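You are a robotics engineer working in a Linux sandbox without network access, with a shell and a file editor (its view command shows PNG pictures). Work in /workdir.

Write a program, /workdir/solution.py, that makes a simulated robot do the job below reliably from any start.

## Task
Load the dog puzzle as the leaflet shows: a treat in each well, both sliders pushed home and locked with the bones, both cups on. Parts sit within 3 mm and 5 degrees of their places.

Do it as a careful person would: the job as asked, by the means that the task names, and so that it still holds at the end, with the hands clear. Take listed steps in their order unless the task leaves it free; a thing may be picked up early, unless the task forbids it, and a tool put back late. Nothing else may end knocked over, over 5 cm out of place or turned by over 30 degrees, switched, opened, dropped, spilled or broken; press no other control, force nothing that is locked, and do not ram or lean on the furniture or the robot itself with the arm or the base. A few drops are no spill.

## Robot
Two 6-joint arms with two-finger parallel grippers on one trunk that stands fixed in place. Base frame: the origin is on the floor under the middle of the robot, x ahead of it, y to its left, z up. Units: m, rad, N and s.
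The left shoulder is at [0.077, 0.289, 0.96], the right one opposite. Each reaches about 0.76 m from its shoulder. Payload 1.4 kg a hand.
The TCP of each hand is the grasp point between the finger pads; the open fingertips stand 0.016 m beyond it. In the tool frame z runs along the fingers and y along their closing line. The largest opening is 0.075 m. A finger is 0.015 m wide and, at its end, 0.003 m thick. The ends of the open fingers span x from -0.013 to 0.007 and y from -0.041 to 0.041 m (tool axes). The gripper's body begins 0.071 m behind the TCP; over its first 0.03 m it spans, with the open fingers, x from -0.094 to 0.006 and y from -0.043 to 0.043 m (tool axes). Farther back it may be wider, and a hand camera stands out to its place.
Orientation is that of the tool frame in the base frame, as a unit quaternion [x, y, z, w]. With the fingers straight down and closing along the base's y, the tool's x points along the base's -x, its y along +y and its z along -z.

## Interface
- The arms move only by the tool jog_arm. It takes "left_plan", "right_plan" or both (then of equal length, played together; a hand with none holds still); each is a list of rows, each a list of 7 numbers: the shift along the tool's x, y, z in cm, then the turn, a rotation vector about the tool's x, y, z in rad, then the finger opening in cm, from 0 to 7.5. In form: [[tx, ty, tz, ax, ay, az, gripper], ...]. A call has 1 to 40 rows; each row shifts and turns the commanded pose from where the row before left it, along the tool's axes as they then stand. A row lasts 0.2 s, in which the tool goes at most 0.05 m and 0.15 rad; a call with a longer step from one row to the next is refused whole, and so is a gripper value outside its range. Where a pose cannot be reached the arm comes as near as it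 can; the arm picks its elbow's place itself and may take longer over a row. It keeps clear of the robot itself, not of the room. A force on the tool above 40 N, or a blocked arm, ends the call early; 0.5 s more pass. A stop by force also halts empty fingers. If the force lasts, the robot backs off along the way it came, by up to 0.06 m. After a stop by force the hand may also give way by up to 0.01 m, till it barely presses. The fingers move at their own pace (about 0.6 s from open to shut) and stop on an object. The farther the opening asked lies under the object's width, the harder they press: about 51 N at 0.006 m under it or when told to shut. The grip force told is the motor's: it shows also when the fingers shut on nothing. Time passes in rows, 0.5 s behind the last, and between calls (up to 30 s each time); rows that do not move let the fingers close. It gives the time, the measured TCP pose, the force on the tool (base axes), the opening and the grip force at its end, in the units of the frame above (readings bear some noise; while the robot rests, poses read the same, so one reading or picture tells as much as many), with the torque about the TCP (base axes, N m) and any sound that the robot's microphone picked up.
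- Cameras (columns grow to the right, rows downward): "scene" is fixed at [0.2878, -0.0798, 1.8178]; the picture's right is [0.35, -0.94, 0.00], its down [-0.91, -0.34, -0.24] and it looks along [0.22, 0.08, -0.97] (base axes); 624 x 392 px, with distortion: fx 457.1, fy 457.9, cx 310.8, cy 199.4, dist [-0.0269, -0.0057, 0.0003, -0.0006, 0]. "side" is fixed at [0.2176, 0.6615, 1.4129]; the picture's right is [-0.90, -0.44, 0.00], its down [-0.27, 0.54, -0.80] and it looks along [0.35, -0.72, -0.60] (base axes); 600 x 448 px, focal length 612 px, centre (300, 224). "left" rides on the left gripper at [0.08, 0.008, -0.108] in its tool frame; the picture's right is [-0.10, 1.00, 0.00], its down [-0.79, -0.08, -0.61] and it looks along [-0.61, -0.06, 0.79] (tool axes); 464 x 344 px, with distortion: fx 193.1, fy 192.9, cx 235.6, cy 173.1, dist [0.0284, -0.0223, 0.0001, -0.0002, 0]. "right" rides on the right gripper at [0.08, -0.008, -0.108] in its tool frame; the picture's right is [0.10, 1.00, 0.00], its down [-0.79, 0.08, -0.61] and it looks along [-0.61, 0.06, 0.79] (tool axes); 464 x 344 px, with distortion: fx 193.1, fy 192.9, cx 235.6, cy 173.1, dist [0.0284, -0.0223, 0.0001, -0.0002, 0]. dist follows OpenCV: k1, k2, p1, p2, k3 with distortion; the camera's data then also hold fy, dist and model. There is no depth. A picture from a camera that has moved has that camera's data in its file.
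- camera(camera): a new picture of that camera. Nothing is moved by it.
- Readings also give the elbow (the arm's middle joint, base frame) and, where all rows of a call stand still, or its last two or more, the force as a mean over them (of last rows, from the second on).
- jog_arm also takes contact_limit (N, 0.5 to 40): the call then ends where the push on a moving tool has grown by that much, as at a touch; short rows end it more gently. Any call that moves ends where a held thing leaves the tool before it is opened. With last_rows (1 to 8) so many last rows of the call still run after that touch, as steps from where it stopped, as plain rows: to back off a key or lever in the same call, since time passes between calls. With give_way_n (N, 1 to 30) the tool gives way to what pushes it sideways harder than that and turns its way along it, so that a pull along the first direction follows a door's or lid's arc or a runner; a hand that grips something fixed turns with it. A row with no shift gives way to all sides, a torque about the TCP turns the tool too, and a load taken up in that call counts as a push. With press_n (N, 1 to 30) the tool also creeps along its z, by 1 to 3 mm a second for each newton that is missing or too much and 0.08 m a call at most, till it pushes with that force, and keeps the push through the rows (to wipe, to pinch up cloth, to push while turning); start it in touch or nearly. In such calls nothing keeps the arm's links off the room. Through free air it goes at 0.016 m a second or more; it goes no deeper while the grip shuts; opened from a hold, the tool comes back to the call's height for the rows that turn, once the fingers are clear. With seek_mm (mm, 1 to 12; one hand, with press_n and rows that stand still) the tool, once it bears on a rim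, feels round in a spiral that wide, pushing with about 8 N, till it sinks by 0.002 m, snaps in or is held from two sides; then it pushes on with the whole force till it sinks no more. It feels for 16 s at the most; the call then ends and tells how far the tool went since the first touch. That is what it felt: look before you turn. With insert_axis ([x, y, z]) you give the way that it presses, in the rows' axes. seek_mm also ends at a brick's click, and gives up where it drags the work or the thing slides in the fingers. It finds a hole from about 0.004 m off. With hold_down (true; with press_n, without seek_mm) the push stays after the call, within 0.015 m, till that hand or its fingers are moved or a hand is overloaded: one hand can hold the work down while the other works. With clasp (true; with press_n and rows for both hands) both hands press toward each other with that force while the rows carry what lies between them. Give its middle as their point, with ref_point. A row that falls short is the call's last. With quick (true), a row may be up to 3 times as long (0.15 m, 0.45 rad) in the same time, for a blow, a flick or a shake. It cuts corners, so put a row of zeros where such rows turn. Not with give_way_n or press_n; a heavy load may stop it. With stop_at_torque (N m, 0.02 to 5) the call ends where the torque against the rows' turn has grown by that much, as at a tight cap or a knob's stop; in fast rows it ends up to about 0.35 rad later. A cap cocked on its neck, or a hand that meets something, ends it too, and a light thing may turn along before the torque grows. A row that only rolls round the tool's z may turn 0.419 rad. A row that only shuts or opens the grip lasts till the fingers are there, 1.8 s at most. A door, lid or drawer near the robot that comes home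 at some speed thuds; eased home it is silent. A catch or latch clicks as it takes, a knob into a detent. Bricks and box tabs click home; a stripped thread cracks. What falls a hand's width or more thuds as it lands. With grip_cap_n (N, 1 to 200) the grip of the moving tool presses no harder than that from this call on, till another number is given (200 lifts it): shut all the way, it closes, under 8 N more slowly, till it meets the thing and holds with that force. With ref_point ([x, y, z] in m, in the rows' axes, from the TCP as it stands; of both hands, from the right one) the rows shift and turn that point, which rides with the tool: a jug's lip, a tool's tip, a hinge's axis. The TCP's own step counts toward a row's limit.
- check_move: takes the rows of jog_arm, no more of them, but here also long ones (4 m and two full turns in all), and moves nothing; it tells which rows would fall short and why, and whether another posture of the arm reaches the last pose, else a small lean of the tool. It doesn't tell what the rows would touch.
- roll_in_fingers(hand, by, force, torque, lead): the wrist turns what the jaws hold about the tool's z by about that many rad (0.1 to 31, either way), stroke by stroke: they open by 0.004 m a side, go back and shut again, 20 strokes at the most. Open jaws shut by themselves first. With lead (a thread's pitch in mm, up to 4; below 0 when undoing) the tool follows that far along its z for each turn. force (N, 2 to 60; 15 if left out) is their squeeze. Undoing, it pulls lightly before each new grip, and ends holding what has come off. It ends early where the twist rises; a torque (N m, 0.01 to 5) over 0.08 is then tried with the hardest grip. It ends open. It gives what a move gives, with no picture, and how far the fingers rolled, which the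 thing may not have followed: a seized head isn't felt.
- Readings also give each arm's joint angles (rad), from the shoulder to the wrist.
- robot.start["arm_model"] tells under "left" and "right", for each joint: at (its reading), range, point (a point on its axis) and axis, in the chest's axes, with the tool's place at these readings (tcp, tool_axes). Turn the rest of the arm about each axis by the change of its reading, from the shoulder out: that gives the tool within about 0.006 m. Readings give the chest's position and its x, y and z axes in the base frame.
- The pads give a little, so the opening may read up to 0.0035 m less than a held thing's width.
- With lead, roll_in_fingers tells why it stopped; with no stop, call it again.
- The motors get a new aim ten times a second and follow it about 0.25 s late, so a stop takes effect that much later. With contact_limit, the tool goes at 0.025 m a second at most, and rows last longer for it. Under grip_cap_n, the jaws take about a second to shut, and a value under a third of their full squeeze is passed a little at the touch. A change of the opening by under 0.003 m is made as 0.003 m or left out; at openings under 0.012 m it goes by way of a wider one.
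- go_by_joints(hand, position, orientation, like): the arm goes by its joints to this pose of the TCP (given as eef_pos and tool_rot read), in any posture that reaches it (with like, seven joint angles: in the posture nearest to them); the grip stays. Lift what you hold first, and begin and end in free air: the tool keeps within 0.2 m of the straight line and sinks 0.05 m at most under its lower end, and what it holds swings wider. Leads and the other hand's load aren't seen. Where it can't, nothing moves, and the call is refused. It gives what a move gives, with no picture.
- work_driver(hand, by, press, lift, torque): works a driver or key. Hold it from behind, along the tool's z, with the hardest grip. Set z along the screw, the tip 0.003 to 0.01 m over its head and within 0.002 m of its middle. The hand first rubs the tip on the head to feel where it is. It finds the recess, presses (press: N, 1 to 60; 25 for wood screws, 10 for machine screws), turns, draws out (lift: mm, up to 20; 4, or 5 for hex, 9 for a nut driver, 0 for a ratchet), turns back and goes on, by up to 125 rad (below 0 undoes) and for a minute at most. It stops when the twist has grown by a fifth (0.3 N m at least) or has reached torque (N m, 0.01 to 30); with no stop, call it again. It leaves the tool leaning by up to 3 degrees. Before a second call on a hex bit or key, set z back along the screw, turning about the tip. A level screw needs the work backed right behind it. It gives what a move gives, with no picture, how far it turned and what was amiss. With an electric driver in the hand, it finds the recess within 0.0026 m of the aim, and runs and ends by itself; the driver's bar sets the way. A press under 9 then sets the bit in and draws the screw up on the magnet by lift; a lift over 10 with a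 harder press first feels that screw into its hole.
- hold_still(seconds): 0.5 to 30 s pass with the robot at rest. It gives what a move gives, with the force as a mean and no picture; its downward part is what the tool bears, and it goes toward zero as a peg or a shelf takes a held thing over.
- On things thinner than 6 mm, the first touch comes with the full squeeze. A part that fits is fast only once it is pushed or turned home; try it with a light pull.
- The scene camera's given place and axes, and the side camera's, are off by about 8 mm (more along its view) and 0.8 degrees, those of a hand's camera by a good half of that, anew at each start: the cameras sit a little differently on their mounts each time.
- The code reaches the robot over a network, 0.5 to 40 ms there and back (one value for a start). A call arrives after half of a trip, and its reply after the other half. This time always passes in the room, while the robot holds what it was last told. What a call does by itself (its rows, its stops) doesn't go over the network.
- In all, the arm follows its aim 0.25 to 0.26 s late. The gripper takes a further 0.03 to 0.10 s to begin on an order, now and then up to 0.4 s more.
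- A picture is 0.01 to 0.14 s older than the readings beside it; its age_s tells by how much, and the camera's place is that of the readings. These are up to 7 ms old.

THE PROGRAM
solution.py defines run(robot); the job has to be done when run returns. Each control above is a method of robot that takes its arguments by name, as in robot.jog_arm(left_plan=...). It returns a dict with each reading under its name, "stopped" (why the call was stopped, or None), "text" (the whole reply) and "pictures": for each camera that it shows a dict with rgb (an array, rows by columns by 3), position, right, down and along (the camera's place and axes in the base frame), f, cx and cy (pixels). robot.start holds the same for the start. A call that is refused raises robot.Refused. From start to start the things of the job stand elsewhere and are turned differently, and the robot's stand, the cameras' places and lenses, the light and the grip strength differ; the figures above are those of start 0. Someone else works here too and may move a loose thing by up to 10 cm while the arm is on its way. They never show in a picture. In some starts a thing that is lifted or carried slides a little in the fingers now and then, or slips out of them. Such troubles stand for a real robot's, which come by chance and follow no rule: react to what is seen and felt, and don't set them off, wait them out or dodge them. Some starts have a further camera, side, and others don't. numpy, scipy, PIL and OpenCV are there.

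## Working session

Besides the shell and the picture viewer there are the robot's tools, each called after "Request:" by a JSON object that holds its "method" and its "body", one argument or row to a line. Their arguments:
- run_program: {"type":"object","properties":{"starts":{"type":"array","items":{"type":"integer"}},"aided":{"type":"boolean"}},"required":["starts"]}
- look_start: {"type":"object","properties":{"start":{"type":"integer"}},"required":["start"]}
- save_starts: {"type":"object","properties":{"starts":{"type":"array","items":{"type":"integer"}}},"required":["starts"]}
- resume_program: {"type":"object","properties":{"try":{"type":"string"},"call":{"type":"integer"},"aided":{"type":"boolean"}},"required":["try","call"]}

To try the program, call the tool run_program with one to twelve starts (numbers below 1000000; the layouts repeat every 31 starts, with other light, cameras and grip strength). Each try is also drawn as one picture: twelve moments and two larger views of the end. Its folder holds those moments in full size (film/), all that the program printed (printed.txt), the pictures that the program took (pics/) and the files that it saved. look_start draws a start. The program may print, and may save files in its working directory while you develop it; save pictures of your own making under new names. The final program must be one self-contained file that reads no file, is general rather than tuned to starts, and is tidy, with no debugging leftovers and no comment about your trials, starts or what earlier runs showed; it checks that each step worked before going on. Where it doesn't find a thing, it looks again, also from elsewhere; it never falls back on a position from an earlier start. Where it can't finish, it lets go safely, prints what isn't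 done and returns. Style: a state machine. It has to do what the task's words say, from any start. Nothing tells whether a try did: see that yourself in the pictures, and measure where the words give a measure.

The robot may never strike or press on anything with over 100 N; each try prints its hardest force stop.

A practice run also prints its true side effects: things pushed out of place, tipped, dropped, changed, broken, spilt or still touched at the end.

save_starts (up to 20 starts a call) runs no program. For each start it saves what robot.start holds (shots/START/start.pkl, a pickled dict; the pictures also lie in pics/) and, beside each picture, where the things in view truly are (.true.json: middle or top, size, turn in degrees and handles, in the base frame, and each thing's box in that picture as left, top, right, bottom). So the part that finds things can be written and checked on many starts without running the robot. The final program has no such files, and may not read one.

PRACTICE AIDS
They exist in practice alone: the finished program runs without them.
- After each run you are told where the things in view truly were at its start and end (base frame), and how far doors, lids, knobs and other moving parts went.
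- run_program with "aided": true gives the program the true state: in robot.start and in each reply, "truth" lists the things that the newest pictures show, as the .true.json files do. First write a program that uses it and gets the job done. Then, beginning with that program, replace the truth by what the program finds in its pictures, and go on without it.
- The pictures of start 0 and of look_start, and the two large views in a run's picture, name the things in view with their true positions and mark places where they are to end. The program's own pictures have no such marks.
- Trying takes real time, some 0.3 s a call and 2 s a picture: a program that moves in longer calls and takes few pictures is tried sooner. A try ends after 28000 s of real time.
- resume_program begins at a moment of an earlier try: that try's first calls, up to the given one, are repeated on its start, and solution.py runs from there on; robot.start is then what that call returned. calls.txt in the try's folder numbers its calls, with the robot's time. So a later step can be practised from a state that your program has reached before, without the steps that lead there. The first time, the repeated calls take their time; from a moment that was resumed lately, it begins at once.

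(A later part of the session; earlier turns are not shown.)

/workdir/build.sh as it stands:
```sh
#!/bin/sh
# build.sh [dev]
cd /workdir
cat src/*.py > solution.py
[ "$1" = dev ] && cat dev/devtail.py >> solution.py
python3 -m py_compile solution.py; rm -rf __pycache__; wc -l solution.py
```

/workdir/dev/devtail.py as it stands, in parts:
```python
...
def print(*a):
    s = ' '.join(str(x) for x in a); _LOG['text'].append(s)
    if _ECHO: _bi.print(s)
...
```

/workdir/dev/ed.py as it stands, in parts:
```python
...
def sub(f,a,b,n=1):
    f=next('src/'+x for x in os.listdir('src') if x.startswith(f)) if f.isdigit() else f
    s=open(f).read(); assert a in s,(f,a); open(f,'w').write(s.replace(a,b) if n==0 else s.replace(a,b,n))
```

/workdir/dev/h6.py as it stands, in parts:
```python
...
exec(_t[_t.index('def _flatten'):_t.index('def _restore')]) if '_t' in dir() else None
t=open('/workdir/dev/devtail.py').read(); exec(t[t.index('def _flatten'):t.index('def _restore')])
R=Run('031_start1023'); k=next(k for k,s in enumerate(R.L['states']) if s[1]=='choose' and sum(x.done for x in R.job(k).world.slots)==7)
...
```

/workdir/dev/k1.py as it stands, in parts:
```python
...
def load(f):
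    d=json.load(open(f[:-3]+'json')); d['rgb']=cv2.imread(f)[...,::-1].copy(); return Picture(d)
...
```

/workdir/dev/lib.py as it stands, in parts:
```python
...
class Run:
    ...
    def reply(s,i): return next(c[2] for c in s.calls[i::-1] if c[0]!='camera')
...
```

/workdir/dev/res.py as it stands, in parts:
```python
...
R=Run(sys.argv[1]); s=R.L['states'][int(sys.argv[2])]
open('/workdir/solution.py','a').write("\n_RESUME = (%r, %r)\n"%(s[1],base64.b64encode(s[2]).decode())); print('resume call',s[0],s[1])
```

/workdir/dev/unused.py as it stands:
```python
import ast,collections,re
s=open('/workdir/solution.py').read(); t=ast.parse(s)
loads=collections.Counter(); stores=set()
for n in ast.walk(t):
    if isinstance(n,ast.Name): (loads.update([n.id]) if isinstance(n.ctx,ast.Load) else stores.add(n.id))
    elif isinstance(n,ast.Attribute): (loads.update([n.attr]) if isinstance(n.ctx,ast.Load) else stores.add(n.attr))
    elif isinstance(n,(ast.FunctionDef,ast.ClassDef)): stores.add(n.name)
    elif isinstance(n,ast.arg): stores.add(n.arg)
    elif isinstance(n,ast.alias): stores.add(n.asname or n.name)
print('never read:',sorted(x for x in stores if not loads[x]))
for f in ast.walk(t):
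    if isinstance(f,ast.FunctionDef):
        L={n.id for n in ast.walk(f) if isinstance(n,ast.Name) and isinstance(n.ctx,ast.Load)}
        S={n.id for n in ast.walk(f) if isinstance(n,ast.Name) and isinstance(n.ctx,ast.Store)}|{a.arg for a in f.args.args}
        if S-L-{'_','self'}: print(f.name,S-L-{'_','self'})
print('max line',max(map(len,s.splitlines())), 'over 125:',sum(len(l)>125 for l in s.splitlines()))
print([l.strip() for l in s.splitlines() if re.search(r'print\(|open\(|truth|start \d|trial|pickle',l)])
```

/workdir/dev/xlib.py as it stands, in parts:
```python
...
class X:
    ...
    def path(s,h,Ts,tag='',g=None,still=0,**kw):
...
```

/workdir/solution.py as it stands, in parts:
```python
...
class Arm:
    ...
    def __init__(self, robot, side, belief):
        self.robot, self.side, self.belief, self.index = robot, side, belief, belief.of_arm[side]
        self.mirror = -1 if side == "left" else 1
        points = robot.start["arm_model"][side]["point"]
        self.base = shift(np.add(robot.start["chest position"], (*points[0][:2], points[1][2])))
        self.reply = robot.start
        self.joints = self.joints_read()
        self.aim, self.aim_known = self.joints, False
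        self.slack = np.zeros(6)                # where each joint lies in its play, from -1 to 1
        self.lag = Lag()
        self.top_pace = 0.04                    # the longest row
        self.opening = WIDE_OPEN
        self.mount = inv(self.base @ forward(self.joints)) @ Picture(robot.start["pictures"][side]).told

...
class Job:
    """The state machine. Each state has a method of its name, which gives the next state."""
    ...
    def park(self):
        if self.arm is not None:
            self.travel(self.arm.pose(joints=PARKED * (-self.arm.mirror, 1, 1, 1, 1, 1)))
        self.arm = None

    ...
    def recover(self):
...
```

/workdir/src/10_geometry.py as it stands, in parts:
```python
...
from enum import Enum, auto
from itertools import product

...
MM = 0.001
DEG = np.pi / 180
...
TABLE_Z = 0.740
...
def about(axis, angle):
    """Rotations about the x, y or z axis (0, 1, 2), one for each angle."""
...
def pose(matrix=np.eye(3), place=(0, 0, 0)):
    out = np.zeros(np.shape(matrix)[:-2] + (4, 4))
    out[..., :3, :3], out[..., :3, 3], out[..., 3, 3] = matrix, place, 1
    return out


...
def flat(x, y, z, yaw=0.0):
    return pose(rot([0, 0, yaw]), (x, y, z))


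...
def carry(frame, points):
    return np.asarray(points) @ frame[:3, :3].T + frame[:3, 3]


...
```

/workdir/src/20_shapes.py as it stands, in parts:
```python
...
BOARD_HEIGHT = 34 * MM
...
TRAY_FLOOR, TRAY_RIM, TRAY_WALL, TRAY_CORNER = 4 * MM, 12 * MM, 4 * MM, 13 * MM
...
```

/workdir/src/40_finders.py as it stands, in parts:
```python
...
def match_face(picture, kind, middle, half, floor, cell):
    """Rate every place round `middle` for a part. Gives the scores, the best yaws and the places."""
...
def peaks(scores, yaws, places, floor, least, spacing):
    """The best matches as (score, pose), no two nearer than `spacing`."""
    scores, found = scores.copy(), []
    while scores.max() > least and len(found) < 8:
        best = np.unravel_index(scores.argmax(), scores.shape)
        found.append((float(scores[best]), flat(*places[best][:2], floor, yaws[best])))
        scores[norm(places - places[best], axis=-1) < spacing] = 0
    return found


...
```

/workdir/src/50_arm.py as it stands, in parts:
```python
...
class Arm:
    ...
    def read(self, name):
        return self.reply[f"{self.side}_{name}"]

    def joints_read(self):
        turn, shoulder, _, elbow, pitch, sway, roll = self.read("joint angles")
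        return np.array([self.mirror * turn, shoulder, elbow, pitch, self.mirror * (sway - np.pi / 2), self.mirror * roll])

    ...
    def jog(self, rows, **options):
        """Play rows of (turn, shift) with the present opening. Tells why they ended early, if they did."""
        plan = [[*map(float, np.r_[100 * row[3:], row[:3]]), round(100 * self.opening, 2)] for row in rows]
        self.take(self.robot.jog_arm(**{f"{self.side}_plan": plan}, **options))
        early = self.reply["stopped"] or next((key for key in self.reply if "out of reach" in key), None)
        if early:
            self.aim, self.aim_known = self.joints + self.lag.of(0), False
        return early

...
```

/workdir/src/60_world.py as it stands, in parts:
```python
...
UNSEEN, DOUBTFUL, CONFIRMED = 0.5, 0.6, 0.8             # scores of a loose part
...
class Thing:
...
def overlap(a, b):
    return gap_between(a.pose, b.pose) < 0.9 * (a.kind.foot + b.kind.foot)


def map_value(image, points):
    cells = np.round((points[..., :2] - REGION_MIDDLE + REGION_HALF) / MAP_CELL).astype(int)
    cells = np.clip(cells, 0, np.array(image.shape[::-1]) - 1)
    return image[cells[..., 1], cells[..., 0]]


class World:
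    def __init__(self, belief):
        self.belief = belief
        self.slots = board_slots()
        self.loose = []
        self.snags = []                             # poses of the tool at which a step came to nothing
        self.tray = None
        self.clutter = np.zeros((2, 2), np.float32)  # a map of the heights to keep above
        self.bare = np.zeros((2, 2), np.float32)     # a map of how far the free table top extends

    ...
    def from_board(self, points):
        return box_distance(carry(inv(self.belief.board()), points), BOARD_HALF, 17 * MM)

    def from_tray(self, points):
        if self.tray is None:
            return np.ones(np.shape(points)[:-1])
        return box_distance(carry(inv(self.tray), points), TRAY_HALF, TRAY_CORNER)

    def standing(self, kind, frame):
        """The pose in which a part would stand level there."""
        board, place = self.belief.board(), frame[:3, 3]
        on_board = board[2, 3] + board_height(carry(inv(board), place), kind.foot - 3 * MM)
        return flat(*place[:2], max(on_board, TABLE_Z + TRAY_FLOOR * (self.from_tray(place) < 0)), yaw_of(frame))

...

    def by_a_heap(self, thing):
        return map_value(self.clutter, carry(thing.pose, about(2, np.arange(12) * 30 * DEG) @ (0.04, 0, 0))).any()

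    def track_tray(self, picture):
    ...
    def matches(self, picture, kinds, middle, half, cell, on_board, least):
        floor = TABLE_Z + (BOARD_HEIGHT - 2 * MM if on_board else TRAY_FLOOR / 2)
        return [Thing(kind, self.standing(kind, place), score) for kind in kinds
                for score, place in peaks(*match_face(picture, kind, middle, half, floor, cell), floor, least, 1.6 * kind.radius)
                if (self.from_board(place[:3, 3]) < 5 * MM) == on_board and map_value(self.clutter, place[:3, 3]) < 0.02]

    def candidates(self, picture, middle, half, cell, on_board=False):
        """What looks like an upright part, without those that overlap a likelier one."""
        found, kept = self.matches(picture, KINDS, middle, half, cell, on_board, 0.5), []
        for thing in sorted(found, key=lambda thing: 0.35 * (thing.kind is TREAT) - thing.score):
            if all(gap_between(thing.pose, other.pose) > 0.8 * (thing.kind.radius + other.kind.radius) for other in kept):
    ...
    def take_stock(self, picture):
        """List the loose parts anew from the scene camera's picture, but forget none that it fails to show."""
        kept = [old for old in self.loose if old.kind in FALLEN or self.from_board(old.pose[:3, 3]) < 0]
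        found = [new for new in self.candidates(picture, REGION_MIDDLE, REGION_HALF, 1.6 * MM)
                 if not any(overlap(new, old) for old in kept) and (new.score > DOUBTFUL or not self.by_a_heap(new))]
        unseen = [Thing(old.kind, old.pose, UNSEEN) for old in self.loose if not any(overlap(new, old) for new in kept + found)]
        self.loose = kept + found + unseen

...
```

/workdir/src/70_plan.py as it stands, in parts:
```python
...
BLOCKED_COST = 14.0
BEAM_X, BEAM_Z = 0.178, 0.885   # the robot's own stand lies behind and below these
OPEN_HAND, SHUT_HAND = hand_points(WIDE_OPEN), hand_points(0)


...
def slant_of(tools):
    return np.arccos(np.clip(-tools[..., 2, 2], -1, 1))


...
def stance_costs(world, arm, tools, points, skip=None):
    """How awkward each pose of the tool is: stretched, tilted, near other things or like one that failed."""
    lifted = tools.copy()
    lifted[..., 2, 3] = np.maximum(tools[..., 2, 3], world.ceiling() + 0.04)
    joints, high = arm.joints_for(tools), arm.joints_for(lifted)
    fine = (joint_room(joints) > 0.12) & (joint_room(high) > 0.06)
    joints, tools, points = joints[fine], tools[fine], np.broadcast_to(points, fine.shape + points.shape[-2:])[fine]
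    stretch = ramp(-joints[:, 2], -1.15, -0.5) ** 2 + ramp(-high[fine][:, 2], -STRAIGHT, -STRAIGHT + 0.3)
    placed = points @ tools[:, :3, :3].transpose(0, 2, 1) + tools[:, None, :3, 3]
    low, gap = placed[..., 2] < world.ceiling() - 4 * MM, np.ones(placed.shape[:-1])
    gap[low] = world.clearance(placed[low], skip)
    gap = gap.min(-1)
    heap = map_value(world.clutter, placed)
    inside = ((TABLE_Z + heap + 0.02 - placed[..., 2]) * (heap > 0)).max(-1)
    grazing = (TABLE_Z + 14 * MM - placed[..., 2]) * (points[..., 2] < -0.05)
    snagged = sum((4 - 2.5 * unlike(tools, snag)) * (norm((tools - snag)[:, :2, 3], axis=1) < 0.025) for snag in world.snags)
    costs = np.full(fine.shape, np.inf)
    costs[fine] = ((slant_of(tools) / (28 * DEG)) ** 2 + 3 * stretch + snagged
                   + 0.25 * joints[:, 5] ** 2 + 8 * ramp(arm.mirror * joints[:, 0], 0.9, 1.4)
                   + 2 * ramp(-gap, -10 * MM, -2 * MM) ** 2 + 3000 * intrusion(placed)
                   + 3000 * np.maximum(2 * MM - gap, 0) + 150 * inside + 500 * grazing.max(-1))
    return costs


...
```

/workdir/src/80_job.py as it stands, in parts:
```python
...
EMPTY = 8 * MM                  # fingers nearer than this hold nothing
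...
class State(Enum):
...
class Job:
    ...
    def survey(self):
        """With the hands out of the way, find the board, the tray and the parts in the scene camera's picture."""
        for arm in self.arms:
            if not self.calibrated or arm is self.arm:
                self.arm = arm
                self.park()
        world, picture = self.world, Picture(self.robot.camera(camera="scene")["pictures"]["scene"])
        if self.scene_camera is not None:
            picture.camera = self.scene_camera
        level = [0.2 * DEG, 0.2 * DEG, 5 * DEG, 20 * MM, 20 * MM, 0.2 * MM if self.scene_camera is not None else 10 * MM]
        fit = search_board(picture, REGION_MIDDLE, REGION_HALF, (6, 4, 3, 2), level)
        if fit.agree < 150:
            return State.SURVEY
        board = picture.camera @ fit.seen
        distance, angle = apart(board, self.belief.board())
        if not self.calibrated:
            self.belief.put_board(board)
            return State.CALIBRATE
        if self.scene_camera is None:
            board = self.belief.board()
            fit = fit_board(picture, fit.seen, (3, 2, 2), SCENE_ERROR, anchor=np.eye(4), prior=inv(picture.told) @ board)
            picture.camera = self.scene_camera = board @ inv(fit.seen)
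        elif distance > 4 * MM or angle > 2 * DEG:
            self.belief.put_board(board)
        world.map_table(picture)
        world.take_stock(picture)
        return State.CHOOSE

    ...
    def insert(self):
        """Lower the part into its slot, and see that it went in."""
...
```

```bash
cd /workdir && head -30 src/10_geometry.py && cat dev/ed.py && python3 - <<'EOF'
import sys; sys.path.insert(0,'/workdir/dev')
from ed import sub
sub('40','''    """The best matches as (score, pose), no two nearer than `spacing`."""
    scores, found = scores.copy(), []
    while scores.max() > least and len(found) < 8:
        best = np.unravel_index(scores.argmax(), scores.shape)
        found.append((float(scores[best]), flat(*places[best][:2], floor, yaws[best])))
        scores[norm(places - places[best], axis=-1) < spacing] = 0
    return found
''','''    """The matches as (score, pose), the best first, no two nearer than `spacing`."""
    scores = scores.copy()
    while scores.max() > least:
        best = np.unravel_index(scores.argmax(), scores.shape)
        yield float(scores[best]), flat(*places[best][:2], floor, yaws[best])
        scores[norm(places - places[best], axis=-1) < spacing] = 0
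''')
sub('60','''        floor = TABLE_Z + (BOARD_HEIGHT - 2 * MM if on_board else TRAY_FLOOR / 2)
        return [Thing(kind, self.standing(kind, place), score) for kind in kinds
                for score, place in peaks(*match_face(picture, kind, middle, half, floor, cell), floor, least, 1.6 * kind.radius)
                if (self.from_board(place[:3, 3]) < 5 * MM) == on_board and map_value(self.clutter, place[:3, 3]) < 0.02]
''','''        floor = TABLE_Z + (BOARD_HEIGHT - 2 * MM if on_board else TRAY_FLOOR / 2)

        def of_kind(kind):
            for score, place in peaks(*match_face(picture, kind, middle, half, floor, cell), floor, least, 1.6 * kind.radius):
                if (self.from_board(place[:3, 3]) < 5 * MM) == on_board and map_value(self.clutter, place[:3, 3]) < 0.02:
                    yield Thing(kind, self.standing(kind, place), score)

        return [thing for kind in kinds for thing in islice(of_kind(kind), 8)]
''')
sub('60','''    def by_a_heap(self, thing):
        return map_value(self.clutter, carry(thing.pose, about(2, np.arange(12) * 30 * DEG) @ (0.04, 0, 0))).any()
''','''    def believable(self, thing):
        """A match has to be the better, the farther it lies from the board and the tray, and also beside a heap."""
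        place = thing.pose[:3, 3]
        by_a_heap = map_value(self.clutter, place + about(2, np.arange(12) * 30 * DEG) @ (0.04, 0, 0)).any()
        astray = max(min(self.from_board(place), self.from_tray(place)) - 0.12, 0)
        return thing.score > (DOUBTFUL if by_a_heap else UNSEEN) + 1.5 * astray
''')
sub('60','''if not any(overlap(new, old) for old in kept) and (new.score > DOUBTFUL or not self.by_a_heap(new))]''','''if self.believable(new) and not any(overlap(new, old) for old in kept)]''')
sub('10','from itertools import product','from itertools import islice, product')
sub('60','''        self.tray = None
        self.clutter''','''        self.bumps = []                             # poses of the tool at which the arm leant on something
        self.tray = None
        self.clutter''')
sub('70','''BEAM_X, BEAM_Z = 0.178, 0.885   # the robot's own stand lies behind and below these
''','''BEAM_X, BEAM_Z = 0.178, 0.885   # the robot's own stand lies behind and below these
SIDE_Y = 0.52                   # farther to the sides there may be furniture that no camera has shown
''')
sub('70','''    costs = np.full(fine.shape, np.inf)
    costs[fine] = ((slant_of(tools) / (28 * DEG)) ** 2 + 3 * stretch + snagged
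''','''    bumped = sum(30 * (norm((tools - bump)[:, :2, 3], axis=1) < 0.08) for bump in world.bumps)
    astray = np.maximum(np.abs(placed[..., 1]).max(-1) - SIDE_Y, 0)
    costs = np.full(fine.shape, np.inf)
    costs[fine] = ((slant_of(tools) / (28 * DEG)) ** 2 + 3 * stretch + snagged + bumped + 3000 * astray
''')
sub('50','''        early = self.reply["stopped"] or next((key for key in self.reply if "out of reach" in key), None)
''','''        early = self.notice("leant on") or self.reply["stopped"] or self.notice("out of reach")
''')
sub('50','''    def joints_read(self):''','''    def notice(self, words):
        """The line of the last reply that has these words in it, if any."""
        return next((key for key in self.reply if words in key), None)

    def joints_read(self):''')
sub('80','''            return State.SURVEY
        if self.held is not None and self.arm.read("opening") > EMPTY:''','''            return State.SURVEY
        if self.arm.notice("leant on"):
            self.world.bumps.append(self.arm.pose())
        if self.held is not None and self.arm.read("opening") > EMPTY:''')
EOF
cd dev && python3 k1.py | head -12 && time python3 k2.py
```

```text
"""Loads the dog puzzle in the leaflet's order: treats, sliders, bones, cups.

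The scene camera tells roughly what lies where. The hands' cameras then fit models of the board and the parts to
edges in their pictures, which also shows how far the soft arms are from their readings. A state machine (Job) takes
one part at a time, sets it into its place, looks at the result and puts right what is amiss.
"""
from collections import Counter
from contextlib import suppress
from dataclasses import dataclass
from enum import Enum, auto
from itertools import product

import cv2
import numpy as np
from numpy.linalg import LinAlgError, inv, norm
from scipy.spatial import ConvexHull, QhullError
from scipy.spatial.transform import Rotation

MM = 0.001
DEG = np.pi / 180
UP = np.array([0.0, 0.0, 1.0])
TABLE_Z = 0.740


# ---------------------------------------------------------------- geometry

def rot(vector):
    return cv2.Rodrigues(np.array(vector, float))[0]


import os; os.chdir('/workdir')
def sub(f,a,b,n=1):
    f=next('src/'+x for x in os.listdir('src') if x.startswith(f)) if f.isdigit() else f
    s=open(f).read(); assert a in s,(f,a); open(f,'w').write(s.replace(a,b) if n==0 else s.replace(a,b,n))
052 [ 479.2 -256. ] score 0.85 bare 230
052 [ 461.6 -161.6] score 0.84 bare 283
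052 [ 480.8 -203.2] score 0.84 bare 254
052 [ 391.2 -136. ] score 0.52 bare 253
164 [ 391.2 -136. ] score 0.55 bare 253
168 [ 391.2 -136. ] score 0.52 bare 263
true treat score 0.51166195
{'name': 'dog puzzle board', 'centre': [0.494, 0.083, 0.757], 'size': [0.296, 0.188, 0.034], 'yaw': -101.0, 'tilt': 0, 'foot_top_z': [0.74, 0.774], 'box': [191, 150, 345, 235]}
1005 ghost treat 0.695 -0.173 score 0.86 dist 0.077
1005 ghost treat 0.588 0.475 score 0.65 dist 0.138
1005 ghost treat 0.497 -0.197 score 0.56 dist -0.058
1013 ghost treat 0.462 0.058 score 0.61 dist 0.012
1013 ghost treat 0.410 0.077 score 0.51 dist 0.013
1016 ghost bone 0.314 -0.197 score 0.51 dist 0.076
1016 ghost treat 0.338 -0.224 score 0.51 dist 0.051
1018 ghost treat 0.510 -0.090 score 0.52 dist 0.014
1019 ghost treat 0.338 -0.235 score 0.52 dist 0.052
1056 ghost treat 0.340 -0.085 score 0.54 dist 0.053
1062 ghost treat 0.463 -0.032 score 0.51 dist 0.017
1071 ghost treat 0.538 -0.174 score 0.50 dist 0.020
1078 ghost treat 0.708 -0.139 score 0.56 dist 0.087
1079 ghost treat 0.530 0.014 score 0.52 dist 0.019
1084 ghost treat 0.462 -0.082 score 0.52 dist 0.017
1005 missed treat 0.416 -0.210 score 0.54 dist -0.028
1005 missed slider 0.499 -0.198 score 0.34 dist -0.057
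1073 missed treat 0.340 -0.178 score 0.49 dist 0.047
717 real; farthest [0.085, 0.09, 0.09, 0.101, 0.101]
treats off tray [0.5, 0.52, 0.55, 0.57, 0.58, 0.58, 0.58, 0.59, 0.6, 0.6, 0.61, 0.61, 0.61, 0.62, 0.63, 0.64, 0.65, 0.65, 0.65, 0.65, 0.66, 0.66, 0.66, 0.68, 0.68, 0.68, 0.68, 0.69, 0.69, 0.7, 0.7, 0.7, 0.71, 0.72, 0.72, 0.72, 0.73, 0.73, 0.73, 0.74, 0.74, 0.75, 0.75, 0.75, 0.75, 0.76, 0.76, 0.77, 0.78, 0.78, 0.79, 0.8, 0.81, 0.83, 0.84, 0.88, 0.9, 0.9]
real	2m8.568s
user	4m3.181s
sys	0m4.232s
```

```bash
cd /workdir && ./build.sh && cat >> solution.py <<'EOF'


def run(robot):
    # probe: recover from the moment of the lean
    robot.start = dict(robot.start)
    print([k for k in robot.start if k in ("arm_model", "pictures")], list(robot.start.get("pictures", {})))
    pics = dict(robot.start.get("pictures") or {})
    for side in ("left", "right"):
        pics[side] = robot.camera(camera=side)["pictures"][side]
    robot.start["pictures"] = pics
    if "arm_model" not in robot.start:
        robot.start["arm_model"] = ARM_MODEL
    job = Job(robot)
    job.arm = job.arms[0]
    take = job.arm.take
    def told(reply):
        take(reply)
        print(reply["clock"], reply["left_eef_pos"], reply["stopped"], [k for k in reply if "leant" in k])
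    job.arm.take = told
    print("notice:", job.arm.notice("leant on"))
    print(job.recover(), "bumps", [b[:3, 3].round(3) for b in job.world.bumps])
    job.park()
EOF
python3 - <<'EOF'
import pickle,json,numpy as np
m=pickle.load(open('/workdir/shots/26/start.pkl','rb'))['arm_model']
open('/workdir/solution.py','a').write('\nARM_MODEL = '+repr(json.loads(json.dumps(m,default=lambda a:np.asarray(a).tolist())))+'\n')
EOF
```

```text
2201 solution.py
```

Request:
{"method": "resume_program", "body": {
  "try": "045_start1080",
  "call": 140
}}

```text
start 1080: the program ran to its end; ended at 310 s after 4 calls; force stops 0; side effects: none; picture: runs/047_start1080/film.png
truly, at the start (base frame, m): dog puzzle board middle [0.494, 0.083, 0.757], turned -101.0 degrees; liver treat middle [0.462, -0.162, 0.75], turned -40.0 degrees; liver treat middle [0.481, -0.204, 0.75], turned -90.0 degrees; liver treat middle [0.481, -0.256, 0.75], turned -90.0 degrees; liver treat middle [0.392, -0.137, 0.746], turned 102.0 degrees; puzzle slider middle [0.549, -0.162, 0.757], turned -90.0 degrees; puzzle cup middle [0.621, -0.17, 0.766], turned -90.0 degrees; locking bone middle [0.537, -0.23, 0.765], turned -90.0 degrees; puzzle slider middle [0.549, -0.298, 0.757], turned -90.0 degrees; puzzle cup middle [0.641, -0.313, 0.766], turned 136.0 degrees; locking bone middle [0.729, -0.28, 0.761], turned -55.0 degrees
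truly, at the end (base frame, m): dog puzzle board middle [0.494, 0.083, 0.757], turned -101.0 degrees; liver treat middle [0.519, -0.036, 0.755], turned -32.0 degrees; liver treat middle [0.43, 0.007, 0.766], turned -21.0 degrees; liver treat middle [0.463, 0.177, 0.766], turned -21.0 degrees; liver treat middle [0.392, -0.137, 0.746], turned 102.0 degrees; puzzle slider middle [0.549, -0.162, 0.757], turned -90.0 degrees; puzzle cup middle [0.621, -0.17, 0.766], turned -90.0 degrees; locking bone middle [0.537, -0.23, 0.765], turned -90.0 degrees; puzzle slider middle [0.549, -0.298, 0.757], turned -90.0 degrees; puzzle cup middle [0.641, -0.313, 0.766], turned 135.0 degrees; locking bone middle [0.729, -0.28, 0.761], turned -55.0 degrees; small yellow t-shirt middle [0.612, 0.441, 0.774], its own corners (two of the hem, then the upper outer ends) [[0.612, 0.372, 0.742], [0.612, 0.429, 0.741], [0.706, 0.47, 0.741], [0.53, 0.382, 0.745]], the middle of its top edge [0.617, 0.532, 0.741], 21% lying open; puzzle parts tray middle [0.555, -0.23, 0.746], turned -90.0 degrees
truly, parts that move: napkin drawer slides from 0 (shut) to 296 (open) mm: 0 at the start, 0 to 0 on the way, 0 at the end
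['pictures', 'arm_model'] []
notice: the left forearm leant on something, up to 11 N
307.0 [0.2666, 0.5927, 0.894] None []
State.SURVEY bumps [array([0.264, 0.588, 0.885])]
310.3 [0.2832, 0.4355, 0.9565] None []
```

```bash
cd /workdir && ./build.sh && python3 dev/unused.py && cp -r src bak/src_048 && cp solution.py bak/solution_048.py
```

```text
2201 solution.py
never read: ['_', 'approach', 'calibrate', 'choose', 'finish', 'inspect', 'lift', 'push', 'recover', 'review', 'search', 'survey']
face_seen {'ray'}
max line 128 over 125: 4
['print(f"{state.name.lower()} ended early: {trouble}")', 'print("Not done: " + ", ".join(missing) if missing else "The puzzle is loaded.")']
```

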